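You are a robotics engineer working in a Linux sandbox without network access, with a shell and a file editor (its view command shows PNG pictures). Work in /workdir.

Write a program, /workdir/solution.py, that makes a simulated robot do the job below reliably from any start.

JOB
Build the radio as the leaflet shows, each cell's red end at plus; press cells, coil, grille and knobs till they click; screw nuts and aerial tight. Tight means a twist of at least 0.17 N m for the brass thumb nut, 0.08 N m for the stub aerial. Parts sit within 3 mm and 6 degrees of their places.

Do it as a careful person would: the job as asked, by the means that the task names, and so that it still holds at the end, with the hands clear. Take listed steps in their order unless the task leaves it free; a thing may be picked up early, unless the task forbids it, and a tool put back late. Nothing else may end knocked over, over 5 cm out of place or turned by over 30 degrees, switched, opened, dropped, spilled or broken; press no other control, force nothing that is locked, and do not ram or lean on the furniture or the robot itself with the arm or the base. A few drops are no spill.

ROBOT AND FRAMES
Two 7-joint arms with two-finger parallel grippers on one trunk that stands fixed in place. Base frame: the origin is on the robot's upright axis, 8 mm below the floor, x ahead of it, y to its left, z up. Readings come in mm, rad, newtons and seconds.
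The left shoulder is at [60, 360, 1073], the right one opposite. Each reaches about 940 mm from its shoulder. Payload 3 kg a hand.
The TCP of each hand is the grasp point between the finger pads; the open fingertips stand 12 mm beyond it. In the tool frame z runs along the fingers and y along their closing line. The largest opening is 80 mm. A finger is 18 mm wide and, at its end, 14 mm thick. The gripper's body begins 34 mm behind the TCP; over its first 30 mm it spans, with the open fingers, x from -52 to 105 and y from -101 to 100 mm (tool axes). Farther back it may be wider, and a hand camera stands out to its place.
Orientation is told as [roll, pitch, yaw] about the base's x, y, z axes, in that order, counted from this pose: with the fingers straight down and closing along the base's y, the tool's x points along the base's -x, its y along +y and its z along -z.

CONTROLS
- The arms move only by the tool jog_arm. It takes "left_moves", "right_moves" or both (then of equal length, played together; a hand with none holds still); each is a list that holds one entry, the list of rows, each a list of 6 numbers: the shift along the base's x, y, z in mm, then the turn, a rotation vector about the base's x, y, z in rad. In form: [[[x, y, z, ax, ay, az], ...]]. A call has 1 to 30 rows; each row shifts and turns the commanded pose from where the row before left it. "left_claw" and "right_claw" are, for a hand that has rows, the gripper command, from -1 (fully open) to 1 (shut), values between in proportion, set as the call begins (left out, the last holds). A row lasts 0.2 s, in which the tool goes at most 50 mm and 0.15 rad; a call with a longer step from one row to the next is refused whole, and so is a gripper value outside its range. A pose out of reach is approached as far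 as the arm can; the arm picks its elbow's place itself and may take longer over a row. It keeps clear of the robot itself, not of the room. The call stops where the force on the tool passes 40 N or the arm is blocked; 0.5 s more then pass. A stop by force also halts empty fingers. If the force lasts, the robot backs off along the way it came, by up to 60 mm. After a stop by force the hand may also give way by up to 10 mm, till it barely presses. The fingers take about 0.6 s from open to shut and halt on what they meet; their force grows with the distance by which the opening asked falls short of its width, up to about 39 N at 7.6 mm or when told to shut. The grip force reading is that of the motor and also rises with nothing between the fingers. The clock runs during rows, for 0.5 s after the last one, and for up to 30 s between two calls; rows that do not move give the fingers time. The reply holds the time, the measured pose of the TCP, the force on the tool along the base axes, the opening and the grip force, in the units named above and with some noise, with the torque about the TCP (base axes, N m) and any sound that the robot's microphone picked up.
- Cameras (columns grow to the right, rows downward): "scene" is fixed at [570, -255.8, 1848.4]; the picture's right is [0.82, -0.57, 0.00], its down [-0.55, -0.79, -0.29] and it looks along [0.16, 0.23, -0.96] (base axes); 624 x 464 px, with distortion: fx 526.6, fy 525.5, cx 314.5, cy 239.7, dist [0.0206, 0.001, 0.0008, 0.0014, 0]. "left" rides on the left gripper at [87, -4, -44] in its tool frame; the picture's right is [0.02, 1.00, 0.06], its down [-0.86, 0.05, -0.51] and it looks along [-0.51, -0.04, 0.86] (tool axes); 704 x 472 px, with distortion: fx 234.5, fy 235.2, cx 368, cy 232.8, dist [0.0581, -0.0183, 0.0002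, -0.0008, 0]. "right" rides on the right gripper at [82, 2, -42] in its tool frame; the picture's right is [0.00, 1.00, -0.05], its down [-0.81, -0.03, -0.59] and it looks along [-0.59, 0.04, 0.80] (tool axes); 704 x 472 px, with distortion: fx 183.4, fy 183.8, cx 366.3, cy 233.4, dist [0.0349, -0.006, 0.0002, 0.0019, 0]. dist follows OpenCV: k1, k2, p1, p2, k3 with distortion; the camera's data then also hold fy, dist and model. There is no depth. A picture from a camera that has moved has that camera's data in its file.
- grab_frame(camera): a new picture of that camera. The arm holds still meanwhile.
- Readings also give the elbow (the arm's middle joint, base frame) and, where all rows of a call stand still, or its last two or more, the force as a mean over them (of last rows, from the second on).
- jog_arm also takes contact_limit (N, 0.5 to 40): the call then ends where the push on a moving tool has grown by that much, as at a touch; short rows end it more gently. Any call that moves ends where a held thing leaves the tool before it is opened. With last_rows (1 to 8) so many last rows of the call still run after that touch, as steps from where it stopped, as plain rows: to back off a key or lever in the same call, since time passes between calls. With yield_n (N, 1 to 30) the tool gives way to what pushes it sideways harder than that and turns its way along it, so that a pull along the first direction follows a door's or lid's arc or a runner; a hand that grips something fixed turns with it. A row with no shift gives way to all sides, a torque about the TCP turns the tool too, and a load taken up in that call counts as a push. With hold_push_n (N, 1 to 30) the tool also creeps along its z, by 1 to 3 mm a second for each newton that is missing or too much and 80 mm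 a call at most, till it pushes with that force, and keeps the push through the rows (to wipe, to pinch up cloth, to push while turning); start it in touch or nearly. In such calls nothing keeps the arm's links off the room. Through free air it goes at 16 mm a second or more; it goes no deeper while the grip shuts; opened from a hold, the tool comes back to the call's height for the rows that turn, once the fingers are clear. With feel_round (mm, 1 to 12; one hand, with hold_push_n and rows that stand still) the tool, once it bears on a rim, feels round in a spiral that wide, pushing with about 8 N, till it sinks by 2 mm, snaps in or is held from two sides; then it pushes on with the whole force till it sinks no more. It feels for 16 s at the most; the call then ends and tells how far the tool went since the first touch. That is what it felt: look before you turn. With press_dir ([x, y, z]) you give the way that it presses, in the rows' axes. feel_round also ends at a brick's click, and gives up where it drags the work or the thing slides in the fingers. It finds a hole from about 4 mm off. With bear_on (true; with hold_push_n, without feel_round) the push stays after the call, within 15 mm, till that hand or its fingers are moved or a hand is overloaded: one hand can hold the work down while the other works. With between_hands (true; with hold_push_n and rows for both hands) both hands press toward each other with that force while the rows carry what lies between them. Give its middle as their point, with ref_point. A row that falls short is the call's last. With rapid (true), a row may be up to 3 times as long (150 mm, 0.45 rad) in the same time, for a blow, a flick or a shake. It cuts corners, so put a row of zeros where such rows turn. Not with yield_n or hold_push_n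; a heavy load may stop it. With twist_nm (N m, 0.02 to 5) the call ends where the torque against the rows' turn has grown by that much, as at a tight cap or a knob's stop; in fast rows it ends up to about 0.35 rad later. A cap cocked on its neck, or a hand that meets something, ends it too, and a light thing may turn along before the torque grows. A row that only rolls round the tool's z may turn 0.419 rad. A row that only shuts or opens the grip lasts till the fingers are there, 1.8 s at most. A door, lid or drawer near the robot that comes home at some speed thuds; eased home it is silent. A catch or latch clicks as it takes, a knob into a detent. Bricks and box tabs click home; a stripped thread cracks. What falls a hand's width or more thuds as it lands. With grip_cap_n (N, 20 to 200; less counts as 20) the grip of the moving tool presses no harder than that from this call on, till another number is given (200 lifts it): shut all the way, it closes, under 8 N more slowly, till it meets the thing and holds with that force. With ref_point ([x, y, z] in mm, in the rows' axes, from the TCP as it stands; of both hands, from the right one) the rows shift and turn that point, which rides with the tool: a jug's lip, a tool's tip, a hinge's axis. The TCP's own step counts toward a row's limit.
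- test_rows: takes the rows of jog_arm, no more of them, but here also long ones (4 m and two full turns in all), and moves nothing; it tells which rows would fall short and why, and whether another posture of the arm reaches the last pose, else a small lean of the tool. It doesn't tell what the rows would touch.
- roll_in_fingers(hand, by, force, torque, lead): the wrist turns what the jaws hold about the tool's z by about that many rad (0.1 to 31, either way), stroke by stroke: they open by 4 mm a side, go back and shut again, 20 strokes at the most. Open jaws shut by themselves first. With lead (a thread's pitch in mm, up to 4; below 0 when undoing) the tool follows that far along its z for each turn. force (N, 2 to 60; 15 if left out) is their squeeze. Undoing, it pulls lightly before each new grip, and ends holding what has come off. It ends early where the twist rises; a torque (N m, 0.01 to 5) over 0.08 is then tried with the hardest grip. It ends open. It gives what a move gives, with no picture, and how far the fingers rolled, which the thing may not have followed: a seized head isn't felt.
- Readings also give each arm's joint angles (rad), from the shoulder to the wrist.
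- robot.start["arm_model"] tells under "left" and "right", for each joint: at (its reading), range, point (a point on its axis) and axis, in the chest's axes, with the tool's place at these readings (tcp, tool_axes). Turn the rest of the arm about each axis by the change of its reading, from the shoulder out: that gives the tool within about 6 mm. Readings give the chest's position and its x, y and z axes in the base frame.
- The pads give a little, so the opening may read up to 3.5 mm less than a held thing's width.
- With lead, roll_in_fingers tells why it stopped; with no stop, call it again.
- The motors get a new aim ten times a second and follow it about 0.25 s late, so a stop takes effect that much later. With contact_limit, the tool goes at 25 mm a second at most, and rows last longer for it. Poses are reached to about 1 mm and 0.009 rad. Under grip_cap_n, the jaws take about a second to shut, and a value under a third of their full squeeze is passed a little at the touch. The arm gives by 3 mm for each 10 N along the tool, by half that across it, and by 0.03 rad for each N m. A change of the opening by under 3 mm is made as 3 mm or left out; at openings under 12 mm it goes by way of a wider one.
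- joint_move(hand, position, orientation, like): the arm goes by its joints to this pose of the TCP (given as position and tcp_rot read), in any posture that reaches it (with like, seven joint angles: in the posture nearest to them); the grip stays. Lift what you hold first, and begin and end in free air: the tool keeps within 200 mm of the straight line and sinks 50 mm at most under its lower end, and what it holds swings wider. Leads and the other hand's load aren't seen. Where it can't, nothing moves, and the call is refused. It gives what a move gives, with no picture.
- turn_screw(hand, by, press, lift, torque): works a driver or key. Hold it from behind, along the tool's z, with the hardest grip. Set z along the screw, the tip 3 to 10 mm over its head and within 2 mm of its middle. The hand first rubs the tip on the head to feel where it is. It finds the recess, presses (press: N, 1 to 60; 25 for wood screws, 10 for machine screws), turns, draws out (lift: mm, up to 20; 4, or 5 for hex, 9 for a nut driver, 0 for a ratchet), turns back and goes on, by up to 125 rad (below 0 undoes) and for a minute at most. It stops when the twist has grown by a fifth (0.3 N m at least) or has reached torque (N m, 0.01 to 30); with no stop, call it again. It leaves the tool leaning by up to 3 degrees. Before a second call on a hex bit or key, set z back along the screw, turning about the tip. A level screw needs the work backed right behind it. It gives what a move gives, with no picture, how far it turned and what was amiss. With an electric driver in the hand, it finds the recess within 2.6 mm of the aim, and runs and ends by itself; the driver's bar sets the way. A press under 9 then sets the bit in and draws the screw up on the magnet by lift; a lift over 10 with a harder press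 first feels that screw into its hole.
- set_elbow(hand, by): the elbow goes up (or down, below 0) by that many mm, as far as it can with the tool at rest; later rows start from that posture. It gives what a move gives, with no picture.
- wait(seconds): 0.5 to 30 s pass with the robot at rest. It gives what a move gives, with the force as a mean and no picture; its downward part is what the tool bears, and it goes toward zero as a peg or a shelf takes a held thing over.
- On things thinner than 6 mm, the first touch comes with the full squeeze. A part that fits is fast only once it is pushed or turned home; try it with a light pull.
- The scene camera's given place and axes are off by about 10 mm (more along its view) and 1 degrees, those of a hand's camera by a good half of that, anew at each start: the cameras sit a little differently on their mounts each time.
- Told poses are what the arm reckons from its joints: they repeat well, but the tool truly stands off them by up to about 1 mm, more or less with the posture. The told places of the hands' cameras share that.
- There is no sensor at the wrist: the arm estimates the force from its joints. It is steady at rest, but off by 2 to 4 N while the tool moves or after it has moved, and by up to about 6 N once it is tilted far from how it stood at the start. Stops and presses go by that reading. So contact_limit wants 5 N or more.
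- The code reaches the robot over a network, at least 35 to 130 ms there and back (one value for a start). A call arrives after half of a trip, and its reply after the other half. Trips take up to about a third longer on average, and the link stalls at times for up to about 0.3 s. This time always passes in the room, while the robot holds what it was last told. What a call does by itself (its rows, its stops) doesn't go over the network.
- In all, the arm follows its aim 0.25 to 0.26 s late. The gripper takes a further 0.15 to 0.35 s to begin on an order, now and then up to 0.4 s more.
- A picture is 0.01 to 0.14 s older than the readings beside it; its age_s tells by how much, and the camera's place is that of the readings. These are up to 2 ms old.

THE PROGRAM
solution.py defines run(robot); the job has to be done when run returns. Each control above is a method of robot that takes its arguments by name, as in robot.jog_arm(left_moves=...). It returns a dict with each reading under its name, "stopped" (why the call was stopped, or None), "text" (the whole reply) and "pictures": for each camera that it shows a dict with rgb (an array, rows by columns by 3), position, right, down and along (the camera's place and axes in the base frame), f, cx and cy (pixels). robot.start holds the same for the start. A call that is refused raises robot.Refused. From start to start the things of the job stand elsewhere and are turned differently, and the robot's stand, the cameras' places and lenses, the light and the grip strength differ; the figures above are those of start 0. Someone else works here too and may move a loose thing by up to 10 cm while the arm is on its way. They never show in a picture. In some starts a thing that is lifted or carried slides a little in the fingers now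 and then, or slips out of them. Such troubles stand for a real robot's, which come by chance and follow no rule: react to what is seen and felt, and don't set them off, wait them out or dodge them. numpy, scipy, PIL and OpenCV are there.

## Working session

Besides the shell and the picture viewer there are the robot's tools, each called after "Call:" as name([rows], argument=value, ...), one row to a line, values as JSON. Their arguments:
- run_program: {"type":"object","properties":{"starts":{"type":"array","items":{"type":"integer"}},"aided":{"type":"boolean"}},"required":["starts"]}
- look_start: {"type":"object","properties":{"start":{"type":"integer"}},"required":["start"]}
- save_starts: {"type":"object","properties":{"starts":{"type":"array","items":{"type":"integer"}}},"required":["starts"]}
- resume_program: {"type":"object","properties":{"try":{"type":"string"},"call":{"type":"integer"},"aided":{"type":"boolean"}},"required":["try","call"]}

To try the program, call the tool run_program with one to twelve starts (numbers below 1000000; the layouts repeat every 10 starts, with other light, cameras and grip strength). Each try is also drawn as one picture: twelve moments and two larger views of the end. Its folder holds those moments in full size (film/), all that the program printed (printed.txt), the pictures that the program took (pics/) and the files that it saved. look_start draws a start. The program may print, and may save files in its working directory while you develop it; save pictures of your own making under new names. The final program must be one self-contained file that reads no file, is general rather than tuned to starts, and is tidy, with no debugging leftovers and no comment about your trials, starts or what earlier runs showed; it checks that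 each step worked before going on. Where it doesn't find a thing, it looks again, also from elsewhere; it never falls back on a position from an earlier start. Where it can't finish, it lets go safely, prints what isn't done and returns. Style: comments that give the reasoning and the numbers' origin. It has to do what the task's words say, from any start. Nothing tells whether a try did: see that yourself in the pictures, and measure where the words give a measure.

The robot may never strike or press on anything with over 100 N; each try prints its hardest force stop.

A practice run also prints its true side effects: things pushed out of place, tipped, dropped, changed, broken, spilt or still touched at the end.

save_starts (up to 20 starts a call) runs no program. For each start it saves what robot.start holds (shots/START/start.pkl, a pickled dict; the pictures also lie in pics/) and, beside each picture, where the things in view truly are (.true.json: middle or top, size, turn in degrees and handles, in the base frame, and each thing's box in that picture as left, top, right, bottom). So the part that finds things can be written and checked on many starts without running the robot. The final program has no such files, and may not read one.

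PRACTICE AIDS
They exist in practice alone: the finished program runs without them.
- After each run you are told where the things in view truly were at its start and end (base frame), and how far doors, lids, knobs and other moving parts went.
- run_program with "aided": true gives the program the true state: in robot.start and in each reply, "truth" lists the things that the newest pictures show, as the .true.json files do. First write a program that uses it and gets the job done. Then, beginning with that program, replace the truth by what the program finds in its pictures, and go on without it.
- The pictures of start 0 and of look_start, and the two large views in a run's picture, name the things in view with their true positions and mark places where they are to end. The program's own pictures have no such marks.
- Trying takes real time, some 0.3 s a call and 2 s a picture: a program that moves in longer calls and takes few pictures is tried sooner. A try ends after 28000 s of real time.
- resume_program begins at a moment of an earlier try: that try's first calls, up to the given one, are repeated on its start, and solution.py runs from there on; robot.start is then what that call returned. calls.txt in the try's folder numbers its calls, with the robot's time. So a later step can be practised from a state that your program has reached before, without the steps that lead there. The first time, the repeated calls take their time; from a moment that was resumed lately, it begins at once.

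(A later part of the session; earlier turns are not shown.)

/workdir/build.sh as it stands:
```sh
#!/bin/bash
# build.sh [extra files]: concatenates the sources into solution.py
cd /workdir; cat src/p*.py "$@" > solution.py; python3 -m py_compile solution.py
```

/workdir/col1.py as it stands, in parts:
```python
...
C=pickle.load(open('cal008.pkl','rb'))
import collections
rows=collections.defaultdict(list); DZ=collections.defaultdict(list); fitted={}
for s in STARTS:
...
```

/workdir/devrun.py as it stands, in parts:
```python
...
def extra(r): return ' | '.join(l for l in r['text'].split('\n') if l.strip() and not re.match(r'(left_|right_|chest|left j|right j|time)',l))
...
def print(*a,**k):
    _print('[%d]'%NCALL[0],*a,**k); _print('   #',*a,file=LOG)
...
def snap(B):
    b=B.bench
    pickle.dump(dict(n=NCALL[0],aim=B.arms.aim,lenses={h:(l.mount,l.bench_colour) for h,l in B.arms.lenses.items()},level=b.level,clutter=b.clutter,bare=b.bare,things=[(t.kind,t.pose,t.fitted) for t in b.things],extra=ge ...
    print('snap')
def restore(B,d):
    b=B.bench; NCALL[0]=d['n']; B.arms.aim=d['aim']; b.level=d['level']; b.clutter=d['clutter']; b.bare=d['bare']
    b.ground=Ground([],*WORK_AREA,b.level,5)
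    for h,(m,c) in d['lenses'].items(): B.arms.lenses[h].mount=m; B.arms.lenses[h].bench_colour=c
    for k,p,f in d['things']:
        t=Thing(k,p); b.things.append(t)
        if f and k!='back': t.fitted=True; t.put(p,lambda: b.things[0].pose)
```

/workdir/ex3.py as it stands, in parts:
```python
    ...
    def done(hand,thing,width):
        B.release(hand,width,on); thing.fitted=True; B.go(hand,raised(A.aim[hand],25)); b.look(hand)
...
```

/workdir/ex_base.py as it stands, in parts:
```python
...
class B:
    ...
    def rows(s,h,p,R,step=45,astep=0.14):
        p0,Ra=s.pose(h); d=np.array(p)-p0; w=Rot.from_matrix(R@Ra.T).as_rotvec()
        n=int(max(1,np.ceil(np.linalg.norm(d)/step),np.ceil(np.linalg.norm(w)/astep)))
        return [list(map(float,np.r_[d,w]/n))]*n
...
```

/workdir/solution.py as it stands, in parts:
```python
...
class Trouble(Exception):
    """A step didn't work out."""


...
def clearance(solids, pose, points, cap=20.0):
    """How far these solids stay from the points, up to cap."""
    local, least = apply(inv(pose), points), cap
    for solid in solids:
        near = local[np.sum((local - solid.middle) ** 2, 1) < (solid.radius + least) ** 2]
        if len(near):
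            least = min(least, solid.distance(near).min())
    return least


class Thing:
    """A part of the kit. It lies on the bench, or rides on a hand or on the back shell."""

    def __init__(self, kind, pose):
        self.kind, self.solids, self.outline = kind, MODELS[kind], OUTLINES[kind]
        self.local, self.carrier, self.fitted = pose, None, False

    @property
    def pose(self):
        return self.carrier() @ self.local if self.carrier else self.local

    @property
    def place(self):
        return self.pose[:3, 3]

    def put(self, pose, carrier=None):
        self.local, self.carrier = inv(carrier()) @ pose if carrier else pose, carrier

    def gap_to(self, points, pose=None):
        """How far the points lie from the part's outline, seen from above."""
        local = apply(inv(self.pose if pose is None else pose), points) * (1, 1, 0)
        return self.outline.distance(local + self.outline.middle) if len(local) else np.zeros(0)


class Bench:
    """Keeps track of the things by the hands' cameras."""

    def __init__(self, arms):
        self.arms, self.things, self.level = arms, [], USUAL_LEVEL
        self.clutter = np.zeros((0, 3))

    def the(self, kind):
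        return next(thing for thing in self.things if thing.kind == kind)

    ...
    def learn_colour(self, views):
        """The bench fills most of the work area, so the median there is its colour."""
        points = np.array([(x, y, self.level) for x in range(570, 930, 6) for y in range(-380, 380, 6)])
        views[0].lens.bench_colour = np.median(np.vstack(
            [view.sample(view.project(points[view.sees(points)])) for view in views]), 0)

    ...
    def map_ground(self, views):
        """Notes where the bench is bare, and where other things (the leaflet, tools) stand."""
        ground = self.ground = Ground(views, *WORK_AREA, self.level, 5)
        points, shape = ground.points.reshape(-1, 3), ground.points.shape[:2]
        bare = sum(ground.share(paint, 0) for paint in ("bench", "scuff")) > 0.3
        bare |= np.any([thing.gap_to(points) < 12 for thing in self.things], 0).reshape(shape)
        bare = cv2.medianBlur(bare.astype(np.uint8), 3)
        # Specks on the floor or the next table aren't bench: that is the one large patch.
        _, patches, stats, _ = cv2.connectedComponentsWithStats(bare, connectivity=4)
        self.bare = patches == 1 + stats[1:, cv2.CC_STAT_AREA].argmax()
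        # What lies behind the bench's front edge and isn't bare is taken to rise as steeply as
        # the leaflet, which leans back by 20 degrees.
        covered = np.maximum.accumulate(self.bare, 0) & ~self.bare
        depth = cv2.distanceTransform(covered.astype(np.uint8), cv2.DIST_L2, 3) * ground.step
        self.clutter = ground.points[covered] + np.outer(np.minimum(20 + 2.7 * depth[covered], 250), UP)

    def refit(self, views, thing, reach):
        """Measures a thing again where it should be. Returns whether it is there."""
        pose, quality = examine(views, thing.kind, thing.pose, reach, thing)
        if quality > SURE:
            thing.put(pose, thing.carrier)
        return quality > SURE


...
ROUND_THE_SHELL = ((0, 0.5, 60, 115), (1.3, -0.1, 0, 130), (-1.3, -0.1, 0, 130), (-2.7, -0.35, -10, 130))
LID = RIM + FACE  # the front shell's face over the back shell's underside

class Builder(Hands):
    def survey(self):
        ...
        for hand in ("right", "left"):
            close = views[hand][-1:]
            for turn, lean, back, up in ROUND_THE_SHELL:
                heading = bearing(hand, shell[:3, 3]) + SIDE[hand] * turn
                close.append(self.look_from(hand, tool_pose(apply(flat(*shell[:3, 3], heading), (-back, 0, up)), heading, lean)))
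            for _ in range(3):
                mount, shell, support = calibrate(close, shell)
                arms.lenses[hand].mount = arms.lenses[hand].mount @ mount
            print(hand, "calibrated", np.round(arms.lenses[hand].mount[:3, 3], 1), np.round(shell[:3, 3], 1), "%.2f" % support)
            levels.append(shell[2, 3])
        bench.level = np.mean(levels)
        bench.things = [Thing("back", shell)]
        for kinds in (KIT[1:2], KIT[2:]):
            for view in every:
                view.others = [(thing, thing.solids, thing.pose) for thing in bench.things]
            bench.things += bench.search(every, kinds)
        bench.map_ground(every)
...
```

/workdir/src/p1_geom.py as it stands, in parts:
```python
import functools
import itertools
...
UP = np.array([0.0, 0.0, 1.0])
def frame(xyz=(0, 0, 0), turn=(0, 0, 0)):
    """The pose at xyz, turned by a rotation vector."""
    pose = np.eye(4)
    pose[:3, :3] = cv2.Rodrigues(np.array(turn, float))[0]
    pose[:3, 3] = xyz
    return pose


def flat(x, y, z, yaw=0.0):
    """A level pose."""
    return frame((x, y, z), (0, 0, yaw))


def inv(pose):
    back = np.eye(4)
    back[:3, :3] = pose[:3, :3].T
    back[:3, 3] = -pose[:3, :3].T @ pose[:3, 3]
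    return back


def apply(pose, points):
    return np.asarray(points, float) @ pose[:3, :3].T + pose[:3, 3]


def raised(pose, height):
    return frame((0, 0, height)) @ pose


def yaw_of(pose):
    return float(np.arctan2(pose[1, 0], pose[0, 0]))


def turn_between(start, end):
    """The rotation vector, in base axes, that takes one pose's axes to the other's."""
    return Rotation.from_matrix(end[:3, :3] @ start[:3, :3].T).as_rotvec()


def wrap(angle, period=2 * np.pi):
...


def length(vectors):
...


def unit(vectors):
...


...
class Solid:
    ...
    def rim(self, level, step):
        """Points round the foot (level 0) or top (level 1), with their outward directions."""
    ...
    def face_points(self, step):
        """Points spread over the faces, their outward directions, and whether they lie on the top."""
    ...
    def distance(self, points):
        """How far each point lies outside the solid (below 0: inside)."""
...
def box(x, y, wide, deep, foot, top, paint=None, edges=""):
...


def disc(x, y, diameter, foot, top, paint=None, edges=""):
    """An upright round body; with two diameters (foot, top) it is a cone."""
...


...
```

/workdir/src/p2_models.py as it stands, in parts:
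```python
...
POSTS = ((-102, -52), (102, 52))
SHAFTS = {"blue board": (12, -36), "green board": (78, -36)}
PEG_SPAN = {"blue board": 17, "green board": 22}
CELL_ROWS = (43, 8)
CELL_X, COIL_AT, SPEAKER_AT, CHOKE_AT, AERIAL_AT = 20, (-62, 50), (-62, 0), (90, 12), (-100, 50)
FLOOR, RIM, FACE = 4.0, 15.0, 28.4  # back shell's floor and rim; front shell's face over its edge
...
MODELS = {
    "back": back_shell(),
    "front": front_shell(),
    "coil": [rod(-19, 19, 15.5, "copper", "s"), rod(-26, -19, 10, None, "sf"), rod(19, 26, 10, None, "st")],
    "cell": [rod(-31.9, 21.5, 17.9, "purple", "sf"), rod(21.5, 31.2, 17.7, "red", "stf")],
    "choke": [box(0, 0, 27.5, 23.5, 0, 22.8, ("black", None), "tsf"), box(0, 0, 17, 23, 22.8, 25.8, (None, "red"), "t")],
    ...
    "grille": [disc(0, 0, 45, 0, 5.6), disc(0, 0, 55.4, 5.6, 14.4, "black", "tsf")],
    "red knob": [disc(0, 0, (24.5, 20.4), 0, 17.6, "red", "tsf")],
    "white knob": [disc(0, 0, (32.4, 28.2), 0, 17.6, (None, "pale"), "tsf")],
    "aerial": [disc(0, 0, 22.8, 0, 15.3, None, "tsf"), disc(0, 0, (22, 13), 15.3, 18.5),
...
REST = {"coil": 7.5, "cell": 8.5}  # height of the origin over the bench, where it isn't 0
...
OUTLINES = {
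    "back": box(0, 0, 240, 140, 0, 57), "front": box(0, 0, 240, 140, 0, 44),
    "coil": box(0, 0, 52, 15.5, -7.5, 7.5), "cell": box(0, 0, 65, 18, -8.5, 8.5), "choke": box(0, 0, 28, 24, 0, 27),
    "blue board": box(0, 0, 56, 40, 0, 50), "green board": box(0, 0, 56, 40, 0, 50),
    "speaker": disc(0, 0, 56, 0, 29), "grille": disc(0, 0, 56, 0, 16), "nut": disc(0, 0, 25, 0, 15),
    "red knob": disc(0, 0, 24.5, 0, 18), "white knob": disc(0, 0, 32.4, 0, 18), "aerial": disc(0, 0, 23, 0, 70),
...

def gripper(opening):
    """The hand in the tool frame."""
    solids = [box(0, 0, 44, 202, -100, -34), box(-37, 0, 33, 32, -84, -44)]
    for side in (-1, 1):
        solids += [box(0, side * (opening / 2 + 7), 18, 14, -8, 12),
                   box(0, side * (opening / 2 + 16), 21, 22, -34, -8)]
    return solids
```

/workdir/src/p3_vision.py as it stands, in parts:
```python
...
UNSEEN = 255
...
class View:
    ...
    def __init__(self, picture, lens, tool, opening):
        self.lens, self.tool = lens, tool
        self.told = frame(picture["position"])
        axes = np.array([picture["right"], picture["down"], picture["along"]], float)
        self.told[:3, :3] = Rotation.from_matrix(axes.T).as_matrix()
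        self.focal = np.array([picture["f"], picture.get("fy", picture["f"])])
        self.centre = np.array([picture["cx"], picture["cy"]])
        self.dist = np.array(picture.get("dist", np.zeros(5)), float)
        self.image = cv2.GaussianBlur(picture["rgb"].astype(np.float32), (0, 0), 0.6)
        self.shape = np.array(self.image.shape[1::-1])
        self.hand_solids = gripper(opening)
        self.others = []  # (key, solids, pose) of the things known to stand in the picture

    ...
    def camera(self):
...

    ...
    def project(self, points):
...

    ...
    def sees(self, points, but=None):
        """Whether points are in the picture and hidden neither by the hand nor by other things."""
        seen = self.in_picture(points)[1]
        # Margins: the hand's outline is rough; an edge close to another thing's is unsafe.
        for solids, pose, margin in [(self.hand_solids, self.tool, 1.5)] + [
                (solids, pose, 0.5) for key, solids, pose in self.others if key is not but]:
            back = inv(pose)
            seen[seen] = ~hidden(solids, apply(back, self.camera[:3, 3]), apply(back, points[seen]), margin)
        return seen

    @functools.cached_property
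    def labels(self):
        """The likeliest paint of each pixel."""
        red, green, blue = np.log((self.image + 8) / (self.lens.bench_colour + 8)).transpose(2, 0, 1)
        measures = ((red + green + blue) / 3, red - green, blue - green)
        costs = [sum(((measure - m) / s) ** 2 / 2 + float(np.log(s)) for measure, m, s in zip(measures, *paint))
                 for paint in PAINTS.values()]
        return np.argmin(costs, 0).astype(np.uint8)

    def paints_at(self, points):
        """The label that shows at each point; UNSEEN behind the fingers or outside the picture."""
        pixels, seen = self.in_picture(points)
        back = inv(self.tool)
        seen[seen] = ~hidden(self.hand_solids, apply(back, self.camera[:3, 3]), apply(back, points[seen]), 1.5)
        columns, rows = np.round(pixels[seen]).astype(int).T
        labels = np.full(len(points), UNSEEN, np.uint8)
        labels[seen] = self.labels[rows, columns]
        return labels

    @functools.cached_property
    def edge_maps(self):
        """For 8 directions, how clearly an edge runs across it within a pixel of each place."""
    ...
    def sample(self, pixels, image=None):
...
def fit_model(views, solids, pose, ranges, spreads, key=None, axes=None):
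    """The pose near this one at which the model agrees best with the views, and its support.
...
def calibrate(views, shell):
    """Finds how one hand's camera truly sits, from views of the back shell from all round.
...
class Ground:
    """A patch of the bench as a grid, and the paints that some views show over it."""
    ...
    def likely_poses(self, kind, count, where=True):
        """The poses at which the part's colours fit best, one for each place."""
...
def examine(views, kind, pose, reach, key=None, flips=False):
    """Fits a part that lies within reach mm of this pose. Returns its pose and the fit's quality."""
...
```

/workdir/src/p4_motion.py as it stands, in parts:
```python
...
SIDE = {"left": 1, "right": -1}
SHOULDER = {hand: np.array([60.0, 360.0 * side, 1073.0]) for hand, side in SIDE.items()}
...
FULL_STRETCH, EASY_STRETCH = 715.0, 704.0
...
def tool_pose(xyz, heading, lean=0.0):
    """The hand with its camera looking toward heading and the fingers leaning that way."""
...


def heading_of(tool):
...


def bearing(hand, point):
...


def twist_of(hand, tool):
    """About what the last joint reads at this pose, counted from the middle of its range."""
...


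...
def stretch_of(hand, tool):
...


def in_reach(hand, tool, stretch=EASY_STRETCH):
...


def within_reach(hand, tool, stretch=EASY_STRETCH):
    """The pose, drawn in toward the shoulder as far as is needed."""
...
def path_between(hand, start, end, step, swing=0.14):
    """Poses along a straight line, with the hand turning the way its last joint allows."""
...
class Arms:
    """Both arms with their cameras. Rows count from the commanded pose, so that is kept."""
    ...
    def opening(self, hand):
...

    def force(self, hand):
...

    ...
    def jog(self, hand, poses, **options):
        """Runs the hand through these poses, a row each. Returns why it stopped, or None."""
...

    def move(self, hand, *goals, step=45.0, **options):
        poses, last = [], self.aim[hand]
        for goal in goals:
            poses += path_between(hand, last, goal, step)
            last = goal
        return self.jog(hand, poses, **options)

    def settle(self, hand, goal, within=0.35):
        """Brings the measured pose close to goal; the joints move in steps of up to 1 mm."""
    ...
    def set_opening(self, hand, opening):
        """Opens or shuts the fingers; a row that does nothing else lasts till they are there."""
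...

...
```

View /workdir/v/a.png

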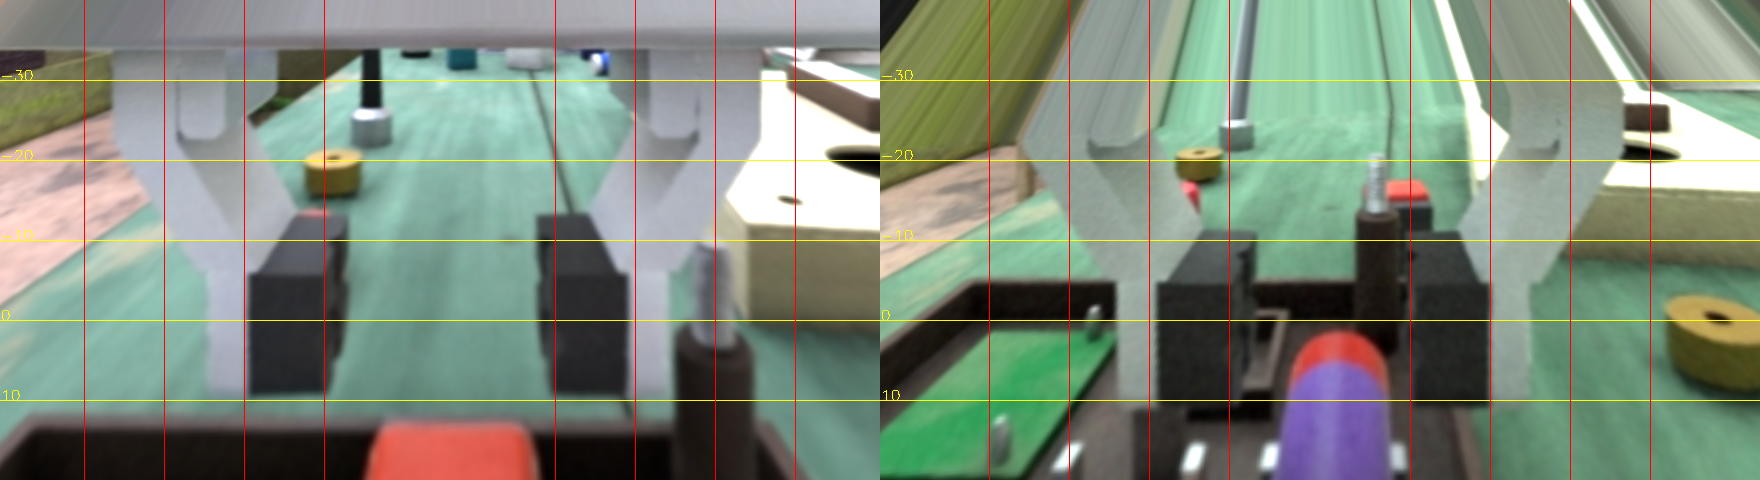

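```bash
cd /workdir && python3 - <<'EOF'
s=open('src/p2_models.py').read()
a=s.index('def gripper(')
s=s[:a]+'''@functools.cache
def gripper(opening):
    """The hand in the tool frame: its body, then the fingers, which slant outward over the pads."""
    solids = [box(0, 0, 40, 202, -50, -34), box(0, 0, 60, 202, -105, -50), box(-37, 0, 33, 32, -84, -44)]
    for side in (-1, 1):
        solids += [box(0, side * (opening / 2 + (inner + outer) / 2), 18, outer - inner, *span)
                   for inner, outer, span in ((0, 14.5, (-6, 12)), (3, 20, (-14, -6)), (7, 26.5, (-34, -14)))]
    return solids


def whole_hand(opening):
    """The same with camera and wrist, which the camera itself never sees."""
    return [box(96, 0, 40, 40, -85, -45), disc(0, 0, 100, -260, -105)] + gripper(round(opening))
'''
open('src/p2_models.py','w').write(s)
s=open('src/p3_vision.py').read()
s=s.replace("self.hand_solids = gripper(opening)","self.hand_solids = gripper(round(opening))")
open('src/p3_vision.py','w').write(s)
EOF
cat > src/p5_bench.py <<'EOF'


# ---------------------------------------------------------------- what lies on the bench

KIT = ["back", "front", "coil", "cell", "cell", "choke", "speaker", "blue board", "green board",
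       "nut", "nut", "grille", "red knob", "white knob", "aerial"]
WORK_AREA = np.array([(440, -520), (1040, 460)])  # all that the arms can get at
USUAL_LEVEL = 731.0  # only a first guess at the bench's height, good to about 10 mm
SURE = 0.33  # true parts fit with a quality of 0.4 to 0.85


class Trouble(Exception):
    """A step didn't work out."""


@functools.cache
def skin_of(kind):
    return np.vstack([solid.face_points(3 if solid.radius < 60 else 5)[0] for solid in MODELS[kind]])


def clearance(solids, pose, points, cap=20.0):
    """How far these solids stay from the points, up to cap."""
    reach = max(length(solid.middle) + solid.radius for solid in solids) + cap
    local, least = apply(inv(pose), points[np.abs(points - pose[:3, 3]).max(1) < reach]), cap
    for solid in solids:
        near = local[np.sum((local - solid.middle) ** 2, 1) < (solid.radius + least) ** 2]
        if len(near):
            least = min(least, solid.distance(near).min())
    return least


def gap(kind, pose, points):
    """How far the points lie from a part's outline, seen from above."""
    outline = OUTLINES[kind]
    local = np.abs(apply(inv(flat(*pose[:3, 3], yaw_of(pose))), points)[:, :2])
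    if outline.is_round:
        return length(local) - outline.size[0]
    return length(np.maximum(local - outline.size, 0)) + np.minimum((local - outline.size).max(1), 0)


def footprint(kind, pose):
    """Points along a part's outline."""
    return apply(pose, OUTLINES[kind].rim(0, 8)[0])


class Thing:
    """A part of the kit. It lies on the bench, or rides on a hand or on the back shell."""

    def __init__(self, kind, pose):
        self.kind, self.solids, self.outline = kind, MODELS[kind], OUTLINES[kind]
        self.local, self.carrier, self.fitted = pose, None, False

    @property
    def pose(self):
        return self.carrier() @ self.local if self.carrier else self.local

    @property
    def place(self):
        return self.pose[:3, 3]

    def put(self, pose, carrier=None):
        self.local, self.carrier = inv(carrier()) @ pose if carrier else pose, carrier


class Bench:
    """Keeps track of the things by the hands' cameras."""

    def __init__(self, arms):
        self.arms, self.things, self.level = arms, [], USUAL_LEVEL
        self.ground, self.bare, self.clutter = None, None, np.zeros((0, 3))

    def the(self, kind):
        return next(thing for thing in self.things if thing.kind == kind)

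    def cloud(self, *but):
        """Points on all the things."""
        return np.vstack([np.zeros((0, 3))] + [apply(thing.pose, skin_of(thing.kind))
                                               for thing in self.things if thing not in but])

    def look(self, hand):
        return self.furnish([self.arms.look(hand)])[0]

    def furnish(self, views):
        """Tells the views what stands in the way."""
        for view in views:
            view.others = [(thing, thing.solids, thing.pose) for thing in self.things]
        return views

    def learn_colour(self, views):
        """The bench fills most of the work area, so the median there is its colour."""
        points = np.array([(x, y, self.level) for x in range(570, 930, 6) for y in range(-380, 380, 6)])
        views[0].lens.bench_colour = np.median(np.vstack(
            [view.sample(view.project(points[view.sees(points)])) for view in views]), 0)

    def search(self, views, kinds, area=WORK_AREA):
        """Looks for a part for each entry of kinds where no known thing lies. Returns what it found."""
        found, grounds = [], {step: Ground(views, *area, self.level, step) for step in (3, 8)}
        for kind in sorted(set(kinds)):
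            ground = grounds[8 if OUTLINES[kind].radius > 100 else 3]
            free = np.ones(ground.points.shape[:2], bool)
            for thing in self.things:
                if not thing.carrier:
                    free &= gap(thing.kind, thing.pose, ground.points.reshape(-1, 3)).reshape(free.shape) > 3
            for pose in ground.likely_poses(kind, kinds.count(kind) + 3, free):
                middle = apply(pose, [OUTLINES[kind].middle])
                near = sorted((view for view in views if view.paints_at(middle)[0] != UNSEEN),
                              key=lambda view: length(view.camera[:3, 3] - middle[0]))
                found.append((kind, *examine(near[:3], kind, pose, ground.step + 2, flips=True)))
        wanted, taken = list(kinds), []
        for kind, pose, quality in sorted(found, key=lambda entry: -entry[2]):
            apart = all(gap(thing.kind, thing.pose, pose[None, :3, 3])[0] > 3 for thing in taken)
            if quality > SURE and kind in wanted and apart:
                wanted.remove(kind)
                taken.append(Thing(kind, pose))
        return taken

    def refit(self, views, thing, reach):
        """Measures a thing again where it should be. Returns whether it is there."""
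        pose, quality = examine(views, thing.kind, thing.pose, reach, thing)
        print("   refit", thing.kind, np.round(pose[:3, 3] - thing.place, 1), "%.2f" % quality)
        if quality > SURE:
            thing.put(pose, thing.carrier)
        return quality > SURE

    def map_ground(self, views):
        """Notes where the bench is bare, and where other things (the leaflet, tools) stand."""
        ground = self.ground = Ground(views, *WORK_AREA, self.level, 5)
        points, shape = ground.points.reshape(-1, 3), ground.points.shape[:2]
        bare = sum(ground.share(paint, 0) for paint in ("bench", "scuff")) > 0.3
        for thing in self.things:
            # A part also hides a strip of the bench beside it.
            bare |= gap(thing.kind, thing.pose, points).reshape(shape) < (28 if thing.kind == "front" else 12)
        bare = cv2.medianBlur(bare.astype(np.uint8), 3)
        # Specks on the floor or the next table aren't bench: that is the one large patch.
        _, patches, stats, _ = cv2.connectedComponentsWithStats(bare, connectivity=4)
        self.bare = patches == 1 + stats[1:, cv2.CC_STAT_AREA].argmax()
        # What lies behind the bench's front edge and isn't bare is taken to rise as steeply as
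        # the leaflet, which leans back by 20 degrees.
        covered = np.maximum.accumulate(self.bare, 0) & ~self.bare
        depth = cv2.distanceTransform(covered.astype(np.uint8), cv2.DIST_L2, 3) * ground.step
        self.clutter = ground.points[covered] + np.outer(np.minimum(20 + 2.7 * depth[covered], 250), UP)

    def bare_round(self, points):
        """How far the bare bench reaches round each point."""
        depth = cv2.distanceTransform(np.pad(self.bare, 1).astype(np.uint8), cv2.DIST_L2, 3) * self.ground.step
        cells = np.round((points[:, :2] - WORK_AREA[0]) / self.ground.step).astype(int) + 1
        return depth[tuple(np.clip(cells, 0, np.array(depth.shape) - 1).T)]
EOF
cat > src/p6_hands.py <<'EOF'


# ---------------------------------------------------------------- handling

PARKED = {hand: tool_pose((450, 470 * side, 1020), 0) for hand, side in SIDE.items()}
OTHER = {"left": "right", "right": "left"}
ALL_ROUND = np.arange(24) * np.pi / 12
LENGTHWISE, CROSSWISE = (0, np.pi), (np.pi / 2, -np.pi / 2)
TIP = 12.0  # the fingertips stand this far beyond the TCP
PLAY = 12.0  # the fingers come down this much wider than the part
# How each part is held to be fitted: (the TCP in the part's frame, headings, the part's width).
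# The heights keep the fingertips off the bench and the seat, and the hand's body, 34 mm behind
# the TCP, over the posts, the shafts and the aerial.
BOARD_GRIP = [((0, 0, 23), LENGTHWISE + CROSSWISE, 18)]
GRIPS = {
    "coil": [((0, 0, 6.5), LENGTHWISE, 15.3)],
    "cell": [((0, 0, 5.5), LENGTHWISE, 17.3)],
    "choke": [((x, 0, 26), LENGTHWISE, 24) for x in (-4, 4)] + [((0, 0, 26), CROSSWISE, 28)],
    "speaker": [((0, 0, 28), ALL_ROUND, 56)],
    "blue board": BOARD_GRIP,
    "green board": BOARD_GRIP,
    "front": [((0, 20, 42), LENGTHWISE, 20)],
    "nut": [((0, 0, 15), ALL_ROUND, 25)],
    "grille": [((0, 0, 18), ALL_ROUND, 56)],
    "red knob": [((0, 0, 16), ALL_ROUND, 24)],
    "white knob": [((0, 0, 16), ALL_ROUND, 32)],
    "aerial": [((0, 0, 44), ALL_ROUND, 11.5)],
}
# Further ways that do for setting a part down elsewhere: by the ends, or by the shaft.
SPARE_GRIPS = {
    "coil": [((0, 0, 9), CROSSWISE, 52)],
    "cell": [((0, 0, 8), CROSSWISE, 65)],
    "blue board": [((0, 0, 38), ALL_ROUND, 6)],
    "green board": [((0, 0, 38), ALL_ROUND, 6)],
}
# With the camera uppermost, the fingers can lean outward by 0.8 rad, which adds 90 mm of reach.
LEANS = (-0.25, -0.45, -0.65, -0.8)

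Grip = collections.namedtuple("Grip", "hand local width")  # local: the tool in the part's frame


def grips_for(hand, ways, leans=(0,)):
    return [Grip(hand, tool_pose(np.array(point) + UP * 3 * abs(lean), heading, lean), width)
            for point, headings, width in ways for heading in headings for lean in leans]


@functools.cache
def hand_corners(opening):
    return np.vstack([apply(solid.pose, solid.rim(level, 12)[0]) for solid in whole_hand(opening) for level in (0, 1)])


def cheapest(options, cost):
    """The option of the least cost and that cost; None if all are infinite."""
    costs = [cost(option) for option in options]
    return (options[int(np.argmin(costs))], min(costs)) if min(costs, default=np.inf) < np.inf else (None, np.inf)


class Hands:
    """What the hands can do with a thing."""

    def __init__(self, robot):
        self.arms = Arms(robot)
        self.bench = Bench(self.arms)
        self.held = {hand: None for hand in SIDE}

    # ---- choosing poses

    def room(self, tool, opening, cloud):
        """How far the hand stays from the cloud and, counted fivefold, from the bench."""
        over_bench = apply(tool, hand_corners(round(opening)))[:, 2].min() - self.bench.level
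        return min(clearance(whole_hand(opening), tool, cloud, 12), 5 * over_bench)

    def cost(self, hand, tool, opening, cloud, stretch=EASY_STRETCH):
        """How awkward a pose is; infinite where it can't be taken."""
        room = self.room(tool, opening, cloud) if in_reach(hand, tool, stretch) else 0
        if room < 1:
            return np.inf
        crowded = 10 - clearance(whole_hand(opening), tool, self.bench.clutter, 10)
        return (10 / room + 0.3 * crowded + max(0, stretch_of(hand, tool) - 690) / 8
                + 0.1 * twist_of(hand, tool) ** 2)

    def taking_cost(self, grip, pose, cloud, stretch=EASY_STRETCH):
        return self.cost(grip.hand, pose @ grip.local, min(grip.width + PLAY, 80), cloud, stretch)

    # ---- getting about

    def go(self, hand, *goals, **options):
        stop = self.arms.move(hand, *goals, **options)
        if stop:
            raise Trouble(f"the {hand} arm was stopped: {stop}")

    def is_clear(self, hand, tool, cloud):
        """Whether the hand and its load may pass here. The arm lags, and a load may slide down."""
        load = self.held[hand]
        if self.room(tool, self.arms.opening(hand), cloud) < 10:
            return False
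        return not load or (clearance(load.solids, tool @ load.local, cloud, 14) >= 14 and
                            (tool @ load.local)[2, 3] - REST.get(load.kind, 0) > self.bench.level + 14)

    def travel(self, hand, goal):
        """Goes to goal over everything, and no higher than that takes, so that a slip does little harm."""
        self.park(OTHER[hand], goal)
        arms, cloud = self.arms, np.vstack([self.bench.cloud(self.held[hand]), self.bench.clutter])
        start = arms.aim[hand]
        if length(goal[:2, 3] - start[:2, 3]) < 6 and length(turn_between(start, goal)) < 0.1:
            return self.go(hand, goal)
        path, heights = [start] + path_between(hand, start, goal, 12, 0.1), []
        for pose in path:
            lift = next((lift for lift in range(0, 200, 8) if self.is_clear(hand, raised(pose, lift), cloud)), 200)
            heights.append(pose[2, 3] + lift)
        # Rising begins and sinking ends 36 mm wide of what is in the way, at a slope of 1 at most.
        steps = np.abs(np.arange(len(path))[:, None] - np.arange(len(path)))
        lifts = np.array(heights) - [pose[2, 3] for pose in path]
        heights = np.where(lifts > 0, heights - 12 * np.maximum(steps - 3, 0), 0).max(1)
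        path = [within_reach(hand, raised(pose, max(0, height - pose[2, 3])), FULL_STRETCH)
                for pose, height in zip(path, heights)]
        for leg in (path[:1], path[2:-1:2] + path[-1:], [goal]):
            if length(leg[-1][:3, 3] - arms.aim[hand][:3, 3]) > 0.5 or len(leg) > 1:
                self.go(hand, *leg, swing=0.145)

    def park(self, hand, unless=None):
        """Takes the hand out of the way; with unless, only if the other isn't on its way to park."""
        if unless is not PARKED[OTHER[hand]] and length(self.arms.aim[hand][:3, 3] - PARKED[hand][:3, 3]) > 20:
            self.travel(hand, PARKED[hand])

    def look_from(self, hand, tool):
        self.travel(hand, within_reach(hand, tool))
        return self.bench.look(hand)

    def lower(self, hand, depth, step=1.5):
        """Goes straight down by depth or till it touches. Returns whether it touched."""
        stop = self.arms.move(hand, raised(self.arms.aim[hand], -depth), step=step, contact_limit=6)
        if stop and "as much as was asked" not in stop:
            raise Trouble(f"the {hand} arm was stopped: {stop}")
        return bool(stop)

    def push(self, hand, force, rows=6, **options):
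        """Presses straight down with this force for a few still rows."""
        return self.arms.jog(hand, [self.arms.aim[hand]] * rows, hold_push_n=force, press_dir=[0, 0, -1], **options)

    # ---- taking and leaving

    def approach(self, thing, grip):
        """Measures the thing from close by, ending with the fingers just over it."""
        arms, bench, hand = self.arms, self.bench, grip.hand
        top = thing.outline.middle[2] + thing.outline.height / 2
        over = 25 if thing.outline.radius > 100 else max(20, top - grip.local[2, 3] + TIP + 8)
        views = []
        for height, reach in ((over + 70, 6), (over, 2)):
            self.travel(hand, within_reach(hand, raised(thing.pose @ grip.local, height), FULL_STRETCH))
            if not views and abs(arms.opening(hand) - min(grip.width + 30, 80)) > 4:
                arms.set_opening(hand, grip.width + 30)
            views.append(bench.look(hand))
            if not bench.refit(views[-1:], thing, reach):
                self.lose(thing)
        bench.refit(views, thing, 0)

    def lose(self, thing):
        self.bench.things.remove(thing)
        raise Trouble(f"the {thing.kind} isn't where it was")

    def pinch(self, thing, grip):
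        """Brings the fingers down round the thing and shuts them."""
        arms, hand = self.arms, grip.hand
        self.approach(thing, grip)
        goal = thing.pose @ grip.local
        arms.set_opening(hand, grip.width + PLAY)
        self.go(hand, within_reach(hand, raised(goal, arms.aim[hand][2, 3] - goal[2, 3]), FULL_STRETCH))
        # A touch within 2.5 mm of the goal is the bench, whose height is known to about 1 mm.
        if arms.move(hand, goal, step=4, contact_limit=7) and arms.pose(hand)[2, 3] > goal[2, 3] + 3.5:
            raise Trouble(f"the fingers met something on the way down to the {thing.kind}")
        arms.settle(hand, raised(goal, max(0, arms.aim[hand][2, 3] - goal[2, 3])), 0.7)
        held = arms.set_opening(hand, 0)
        print("  took", thing.kind, hand, "width", grip.width, "opening", held, "grip", arms.state[hand + "_grip_force"])
        # The pads give, so the opening reads up to 3.5 mm less than the width.
        if not max(grip.width - 4, 1) < held < grip.width + 2:
            arms.set_opening(hand, grip.width + PLAY)
            raise Trouble(f"the fingers shut to {held} mm on the {thing.kind}")

    def take(self, thing, grip):
        self.pinch(thing, grip)
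        # The fingers bring the thing to their middle and square to their faces.
        local = inv(grip.local)
        local[[0, 2], 3] = (inv(self.arms.pose(grip.hand)) @ thing.pose)[[0, 2], 3]
        thing.local, thing.carrier = local, functools.partial(self.arms.pose, grip.hand)
        self.held[grip.hand] = thing

    def check_hold(self, hand, view):
        """Measures how the thing sits in the fingers, where it may have slid down."""
        thing, level = self.held[hand], flat(*view.tool[:3, 3], heading_of(view.tool))
        fits = [fit_model([view], thing.solids, raised(thing.pose, -slid), ranges, spreads, thing, level)
                for slid, ranges, spreads in ((0, (), (0.4, 0.3, 0.4, 0.01, 0.002, 0.005)),
                                              (5, (1.5, 0, 7), (0.5, 0.3, 5, 0.01, 0.002, 0.01)),
                                              (4, (4, 0, 7, 0, 0, 0.25), (4, 0.5, 5, 0.02, 0.01, 0.2)))]
        # The simplest account of the picture wins unless another fits clearly better.
        pose, support = fits[int(np.argmax([support - 0.04 * i for i, (_, support) in enumerate(fits)]))]
        change = inv(level) @ pose @ inv(thing.pose) @ level
        print("  hold", np.round(change[:3, 3], 2), np.round(Rotation.from_matrix(change[:3, :3]).as_rotvec(), 3), np.round([f[1] for f in fits], 2))
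        thing.put(pose, thing.carrier)

    def release(self, hand, play, carrier=None):
        thing, pose = self.held[hand], self.held[hand].pose
        self.arms.set_opening(hand, self.arms.opening(hand) + play)
        self.held[hand] = None
        thing.put(pose, carrier)

    def set_down(self, hand, pose):
        """Stands the held thing on the bench."""
        thing = self.held[hand]
        self.travel(hand, raised(pose @ inv(thing.local), 16))
        self.check_hold(hand, self.bench.look(hand))
        goal = pose @ inv(thing.local)
        self.go(hand, raised(goal, self.arms.aim[hand][2, 3] - goal[2, 3]))
        self.lower(hand, self.arms.aim[hand][2, 3] - goal[2, 3] + 2, 2)
        self.release(hand, PLAY)
        thing.put(flat(*thing.place[:2], pose[2, 3], yaw_of(thing.pose)))
        self.go(hand, within_reach(hand, raised(self.arms.aim[hand], thing.outline.height + 10), FULL_STRETCH))

    # ---- making room

    def handling_grips(self, thing):
        """The grips by which a thing can be moved, the leaning ones only if it lies far out."""
        ways = GRIPS[thing.kind] + SPARE_GRIPS.get(thing.kind, [])
        grips = [grip for hand in SIDE for grip in grips_for(hand, ways)]
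        if not any(in_reach(grip.hand, thing.pose @ grip.local) for grip in grips):
            grips = [grip for hand in SIDE for grip in grips_for(hand, SPARE_GRIPS.get(thing.kind, ways), LEANS)]
        return grips

    def free_spots(self, thing, keep_out):
        """Places for the thing on the bare bench, the near and roomy ones first."""
        spots = np.array([(x, y, self.bench.level + REST.get(thing.kind, 0))
                          for x in range(480, 860, 15) for y in range(-420, 421, 15)])
        taken = [(other.kind, other.pose) for other in self.bench.things if other is not thing] + keep_out
        room = np.min([gap(kind, pose, spots) for kind, pose in taken] + [self.bench.bare_round(spots)], 0)
        room -= length(thing.outline.size) if not thing.outline.is_round else thing.outline.size[0]
        order = np.argsort(length(spots - thing.place) - 8 * np.minimum(room, 35))
        return spots[order][room[order] > 12]

    def shift(self, thing, hands, keep_out=()):
        """Moves a thing to where one of these hands can take it upright."""
        cloud = self.bench.cloud(thing)
        grips = self.handling_grips(thing)
        costs = [self.taking_cost(grip, thing.pose, cloud, FULL_STRETCH) for grip in grips]
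        for hand in sorted(SIDE, key=lambda hand: length(thing.place - SHOULDER[hand])):
            grip, _ = cheapest([pair for pair in zip(grips, costs) if pair[0].hand == hand], lambda pair: pair[1])
            pose = grip and self.resting_place(thing, grip[0], hands, list(keep_out), cloud)
            if pose is not None:
                print("shift", thing.kind, hand, np.round(thing.place), "->", np.round(pose[:3, 3]))
                self.take(thing, grip[0])
                return self.set_down(hand, pose)
        raise Trouble(f"there is no way to move the {thing.kind}")

    def resting_place(self, thing, grip, hands, keep_out, cloud):
        """A pose on the bench that this grip can leave the thing in, and one of hands take it from."""
        later = [way for hand in hands for way in grips_for(hand, GRIPS[thing.kind])]
        spots = [spot for spot in self.free_spots(thing, keep_out)
                 if any(in_reach(hand, tool_pose(spot, 0), EASY_STRETCH - 12) for hand in hands)]
        for spot in spots[:60]:
            for turn in (0, 0.8, -0.8, 1.6, -1.6):
                pose = flat(*spot, yaw_of(thing.pose) + turn)
                if (self.taking_cost(grip, pose, cloud) < 4 and
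                        any(self.taking_cost(way, pose, cloud) < 3 for way in later[::1 + len(later) // 12])):
                    return pose
        return None
EOF
python3 - <<'EOF'
s=open('/workdir/src/p1_geom.py').read()
s=s.replace("import functools","import collections\nimport functools",1)
open('/workdir/src/p1_geom.py','w').write(s)
s=open('/workdir/src/p4_motion.py').read()
s=s.replace('''    def move(self, hand, *goals, step=45.0, **options):''','''    def move(self, hand, *goals, step=45.0, swing=0.14, **options):''').replace("poses += path_between(hand, last, goal, step)","poses += path_between(hand, last, goal, step, swing)")
open('/workdir/src/p4_motion.py','w').write(s)
EOF
cat > src/p7_job.py <<'EOF'


# ---------------------------------------------------------------- the job

SURVEY = ((570, 280, 1000), (770, 270, 980), (620, 40, 1000))  # for the left hand; the right mirrors it
# Views of the back shell from all round: (turn from the arm's bearing, lean, mm back, mm up).
ROUND_THE_SHELL = ((0, 0.5, 60, 115), (1.3, -0.1, 0, 130), (-1.3, -0.1, 0, 130), (-2.7, -0.35, -10, 130))
LID = RIM + FACE + 0.6  # the front shell's face over the back shell's underside
# The leaflet's steps: the part, its place in the back shell, the height over that place at
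# which it first meets its guides, and what makes it fast.
Step = collections.namedtuple("Step", "kind seat entry finish")
STEPS = (
    [Step("coil", flat(*COIL_AT, 19.6), 10, "clip")]
    + [Step("cell", flat(CELL_X, y, 20.7), 13, "clip") for y in CELL_ROWS]
    + [Step("choke", flat(*CHOKE_AT, 4.3), 7, "rest"), Step("speaker", flat(*SPEAKER_AT, 12), 5, "rest")]
    + [Step(kind, flat(*SHAFTS[kind], 7.5), 8, "rest") for kind in ("green board", "blue board")]
    + [Step("front", flat(0, 0, RIM + 0.6), 42, "rest")]
    + [Step("nut", flat(*post, LID), 13, "screw") for post in POSTS]
    + [Step("grille", flat(*SPEAKER_AT, LID - 5.6), 6, "click")]
    + [Step(knob, flat(*SHAFTS[board], LID + 1), 13, "click")
       for knob, board in (("red knob", "blue board"), ("white knob", "green board"))]
    + [Step("aerial", flat(*AERIAL_AT, LID + 1), 9, "screw")]
)
# The fingers pinch the back shell's wall here to draw it along, clear of all that stands inside.
WALL_GRIPS = [((-50, -68.2, 19), LENGTHWISE, 3.6), ((-20, 68.2, 19), LENGTHWISE, 3.6),
              ((-118.2, 0, 19), CROSSWISE, 3.6)]


def seat_turns(kind):
    """The turns about its upright that leave a part as it was."""
    return ALL_ROUND if OUTLINES[kind].is_round else LENGTHWISE if kind in ("coil", "choke") else (0,)


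def between(start, end, count):
    """Level poses from start to end."""
    turn = wrap(yaw_of(end) - yaw_of(start))
    return [flat(*(start[:3, 3] + share * (end[:3, 3] - start[:3, 3])), yaw_of(start) + share * turn)
            for share in np.linspace(0, 1, count)]


class Builder(Hands):
    """Builds the radio, step by step."""

    @property
    def back(self):
        return self.bench.things[0]

    def on_radio(self):
        return self.back.pose

    # ---- getting to know the bench

    def survey(self):
        views = {hand: [self.look_from(hand, tool_pose((x, y * side, z), 0)) for x, y, z in SURVEY]
                 for hand, side in SIDE.items()}
        for hand in SIDE:
            self.bench.learn_colour(views[hand])
        every = views["left"] + views["right"]
        shell = Ground(every, *WORK_AREA, self.bench.level, 8).likely_poses("back", 1)[0]
        shells = [self.learn_lens(hand, views[hand][-1], shell) for hand in ("right", "left")]
        self.bench.level = np.mean([pose[2, 3] for pose in shells])
        self.bench.things = [Thing("back", shells[-1])]
        for kinds in (KIT[1:2], KIT[2:]):
            self.bench.things += self.bench.search(self.bench.furnish(every), kinds)
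        self.bench.map_ground(every)
        print("found", len(self.bench.things))

    def learn_lens(self, hand, overview, shell):
        """Calibrates a hand's camera on the back shell. Returns the shell's pose."""
        views, lens = [overview], self.arms.lenses[hand]
        for turn, lean, back, up in ROUND_THE_SHELL:
            heading = bearing(hand, shell[:3, 3]) + SIDE[hand] * turn
            place = apply(flat(*shell[:3, 3], heading), (-back, 0, up))
            views.append(self.look_from(hand, tool_pose(place, heading, lean)))
        for _ in range(3):
            mount, shell, support = calibrate(views, shell)
            lens.mount = lens.mount @ mount
        print(hand, "calibrated", np.round(lens.mount[:3, 3], 1), np.round(shell[:3, 3], 1), "%.2f" % support)
        return shell

    # ---- bringing the shells within reach

    def in_the_way(self, shell, goal):
        """The loose things that the shell would sweep on its way to goal."""
        sweep = between(shell.pose, goal, 6)[1:]
        loose = [thing for thing in self.bench.things if thing is not shell and not thing.carrier]
        return [thing for thing in loose if length(thing.place - goal[:3, 3]) < 500 and
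                min(gap(shell.kind, pose, footprint(thing.kind, thing.pose)).min() for pose in sweep) <
                min(12, gap(shell.kind, shell.pose, footprint(thing.kind, thing.pose)).min() - 1)]

    def clear_the_way(self, shell, goals, cost):
        """Picks the best goal for a shell and moves small parts out of its way. Returns the goal."""
        def total(goal):
            if cost(goal) == np.inf or self.bench.bare_round(footprint(shell.kind, goal)).min() < 10:
                return np.inf
            things = self.in_the_way(shell, goal)
            return (cost(goal) + length(goal[:3, 3] - shell.place) / 150
                    + sum(np.inf if thing.outline.radius > 100 else 1.5 for thing in things))

        goal, _ = cheapest(goals, total)
        if goal is None:
            raise Trouble(f"there is no place within reach for the {shell.kind} shell")
        print("goal", shell.kind, np.round(shell.place), "->", np.round(goal[:3, 3]), round(yaw_of(goal), 2), [t.kind for t in self.in_the_way(shell, goal)], total(goal))
        for thing in self.in_the_way(shell, goal):
            self.shift(thing, self.hands_for(thing, goal if shell is self.back else self.back.pose),
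                       [(shell.kind, pose) for pose in between(shell.pose, goal, 6)])
        return goal

    def hands_for(self, thing, radio, steps=STEPS):
        """The hands that reach all the places of such a part, with the radio at this pose."""
        seats = [(radio @ step.seat)[:3, 3] + UP * 15 for step in steps if step.kind == thing.kind]
        return [hand for hand in SIDE if any(
            stretch_of(hand, tool_pose(seat, 0)) < EASY_STRETCH - 6 for seat in seats)] or list(SIDE)

    def reach_cost(self, radio):
        """Counts the places that only the hand on the far side from their part can serve."""
        cost = 0
        for step in STEPS:
            tool = tool_pose((radio @ step.seat)[:3, 3] + UP * 15, 0)
            hands = [hand for hand in SIDE if stretch_of(hand, tool) < EASY_STRETCH - 10]
            parts = [thing for thing in self.bench.things if thing.kind == step.kind]
            served = any(stretch_of(hand, tool_pose(part.place, 0)) < EASY_STRETCH or part.place[1] * SIDE[hand] > 0
                         for hand in hands for part in parts)
            cost += np.inf if not hands or step.kind == "front" and not served else 0 if served else 1.5
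        return cost

    def place_radio(self):
        """Draws the back shell to where the hands reach all its places with the fingers down."""
        back = self.back
        square = yaw_of(back.pose) - wrap(yaw_of(back.pose) - np.pi / 2, np.pi)
        goals = [back.pose] + [flat(x, y, back.place[2], yaw) for x in range(590, 730, 12)
                               for y in range(-90, 91, 15) for yaw in (yaw_of(back.pose), square)]
        goal = self.clear_the_way(back, goals, self.reach_cost)
        if goal is not goals[0]:
            grip = self.sliding_grip(back, goal, [grip for hand in SIDE for grip in grips_for(hand, WALL_GRIPS)])
            self.pinch(back, grip)
            start, tool = back.pose, self.arms.aim[grip.hand]
            self.go(grip.hand, goal @ inv(start) @ tool, step=10, swing=0.05)
            back.put(goal)
            self.arms.set_opening(grip.hand, PLAY)
            self.go(grip.hand, raised(self.arms.aim[grip.hand], 60))
            self.measure_radio(self.bench.look(grip.hand), 8)

    def sliding_grip(self, shell, goal, grips):
        cloud = self.bench.cloud(shell)
        grip, _ = cheapest(grips, lambda grip: self.taking_cost(grip, shell.pose, self.bench.cloud() if shell.kind == "front" else cloud, FULL_STRETCH) + sum(
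            self.taking_cost(grip, pose, cloud, FULL_STRETCH) for pose in between(shell.pose, goal, 4)[1:]))
        if not grip:
            raise Trouble(f"no hand can draw the {shell.kind} shell along")
        return grip

    def draw_front(self, front, hands):
        """Draws the front shell nearer with the fingertips on its face."""
        grips = [grip for hand in hands for grip in grips_for(hand, GRIPS["front"])]
        goals = [frame((x, y, 0)) @ front.pose for x in range(-220, 1, 15) for y in range(-90, 151, 20)]
        goal = self.clear_the_way(front, goals, lambda goal: 0 if any(
            in_reach(grip.hand, goal @ grip.local, EASY_STRETCH - 14) for grip in grips) else np.inf)
        # The fingertips bear 30 mm ahead of the middle, so that the shell trails straight.
        ahead = 30 * unit(inv(front.pose)[:3, :3] @ (goal[:3, 3] - front.place))
        ways = [((ahead[0], min(ahead[1], -15), FACE + TIP + 6), ALL_ROUND, 40)]
        grip = self.sliding_grip(front, goal, [grip for hand in SIDE for grip in grips_for(hand, ways, (0, 0.3, -0.3, -0.55))])
        hand, arms = grip.hand, self.arms
        self.approach(front, grip)
        self.go(hand, front.pose @ grip.local)
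        if not self.lower(hand, 14):
            raise Trouble("the fingertips found no front shell under them")
        start = arms.aim[hand]
        self.go(hand, frame(goal[:3, 3] - front.place) @ start, step=8, hold_push_n=6, press_dir=[0, 0, -1])
        front.put(frame(np.r_[arms.pose(hand)[:2, 3] - start[:2, 3], 0]) @ front.pose)
        self.go(hand, raised(arms.aim[hand], 90))
        if not self.bench.refit([self.bench.look(hand)], front, 20):
            self.lose(front)

    # ---- fitting a part

    def measure_radio(self, view, reach):
        """Measures where the radio stands, by whichever shell is on top."""
        cover = next((thing for thing in self.bench.things if thing.kind == "front" and thing.fitted), self.back)
        pose, support = fit_model([view], cover.solids, cover.pose, (reach, reach, 0, reach / 150),
                                  (reach, reach, 0.5, reach / 150), cover)
        print("  radio", np.round(pose[:3, 3] - cover.place, 2), "%.2f" % support)
        if support < 0.45:
            raise Trouble("the radio isn't where it was")
        self.back.put(pose @ inv(cover.pose) @ self.back.pose)

    def seating(self, step, hand, local, width, cloud):
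        """The best of the part's equal poses in its seat for this hold, and its cost."""
        lift = 7 if step.finish == "clip" else 0
        return cheapest([step.seat @ flat(0, 0, 0, turn) for turn in seat_turns(step.kind)], lambda seat: self.cost(
            hand, raised(self.back.pose @ seat @ inv(local), lift), width + 4, cloud))

    def plan(self, step, thing):
        """The best grip that serves both to take and to fit the part, and the hands that reach its seat."""
        cloud, options, hands = self.bench.cloud(thing), [], []
        for hand in SIDE:
            grips = grips_for(hand, GRIPS[step.kind])
            # A round part can be seated with any heading, whichever it was taken with.
            seats = [self.seating(step, hand, inv(grip.local), grip.width, cloud)[1]
                     for grip in (grips[:1] if thing.outline.is_round else grips)]
            hands += [hand] if min(seats) < np.inf else []
            options += zip(grips, itertools.cycle(seats))
        best, cost = cheapest(options, lambda option: option[1] + (
            option[1] < np.inf and self.taking_cost(option[0], thing.pose, cloud)))
        return best and best[0], cost, hands

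    def pick_for(self, step):
        """Takes up a part for this step, first bringing it to where that can be done."""
        for _ in range(4):
            parts = [thing for thing in self.bench.things if thing.kind == step.kind and not thing.fitted]
            plans = [(thing, *self.plan(step, thing)) for thing in parts]
            thing, grip, cost, hands = min(plans, key=lambda plan: plan[2])
            print("plan", step.kind, grip and grip.hand, round(cost, 1), hands)
            if grip:
                self.take(thing, grip)
                return thing, grip
            if not hands:
                raise Trouble(f"no hand reaches the place of the {step.kind}")
            if step.kind == "front":
                self.draw_front(thing, hands)
            else:
                self.shift(thing, hands)
        raise Trouble(f"the {step.kind} can't be taken where it lies")

    def aim_at(self, step, thing, grip):
        """Brings the part to just over its guides. Returns its seat."""
        hand = grip.hand
        seat, _ = self.seating(step, hand, thing.local, grip.width, self.bench.cloud(thing))
        if seat is None:
            raise Trouble(f"the {step.kind} can't be brought to its place")
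        self.travel(hand, raised(self.back.pose @ seat @ inv(thing.local), step.entry + 14))
        view = self.bench.look(hand)
        self.check_hold(hand, view)
        if step.kind != "front":
            self.measure_radio(self.bench.furnish([view])[0], 4)
        goal = raised(self.back.pose @ seat @ inv(thing.local), step.entry + 2.5)
        self.go(hand, goal, step=6)
        self.arms.settle(hand, goal)
        return seat

    def offset(self, thing, seat):
        return (inv(self.back.pose @ seat) @ thing.pose)[:3, 3]
EOF
cat > ex4.py <<'EOF'
def run(robot):
    B=Builder(robot); A,b=B.arms,B.bench
    restore(B,pickle.load(open('/workdir/runs/010_start3/snap0250.pkl','rb')))
    for t in b.things:
        if t.fitted:
            st=min((s for s in STEPS if s.kind==t.kind),key=lambda s:length(s.seat[:3,3]-t.local[:3,3])); t.local=st.seat@flat(0,0,0,round(yaw_of(t.local)/np.pi)*np.pi)
    for i in (5,7):
        step=STEPS[i]; t,g=B.pick_for(step); h=g.hand; snap(B); seat=B.aim_at(step,t,g); off=lambda: np.round(B.offset(t,seat),1)
        print('hover',off()); print('lower',B.lower(h,step.entry+5,1 if i==5 else 1.5),off()); print('push',B.push(h,6),off(),A.force(h))
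        if off()[2]>3:
            print('feel',B.push(h,10,feel_round=4),off(),extra(A.state))
        B.release(h,6,B.on_radio); t.fitted=True; B.go(h,raised(A.aim[h],50)); b.look(h); snap(B)
    B.park(h)
EOF
./build.sh devrun.py ex4.py
```

```text
(no output)
```

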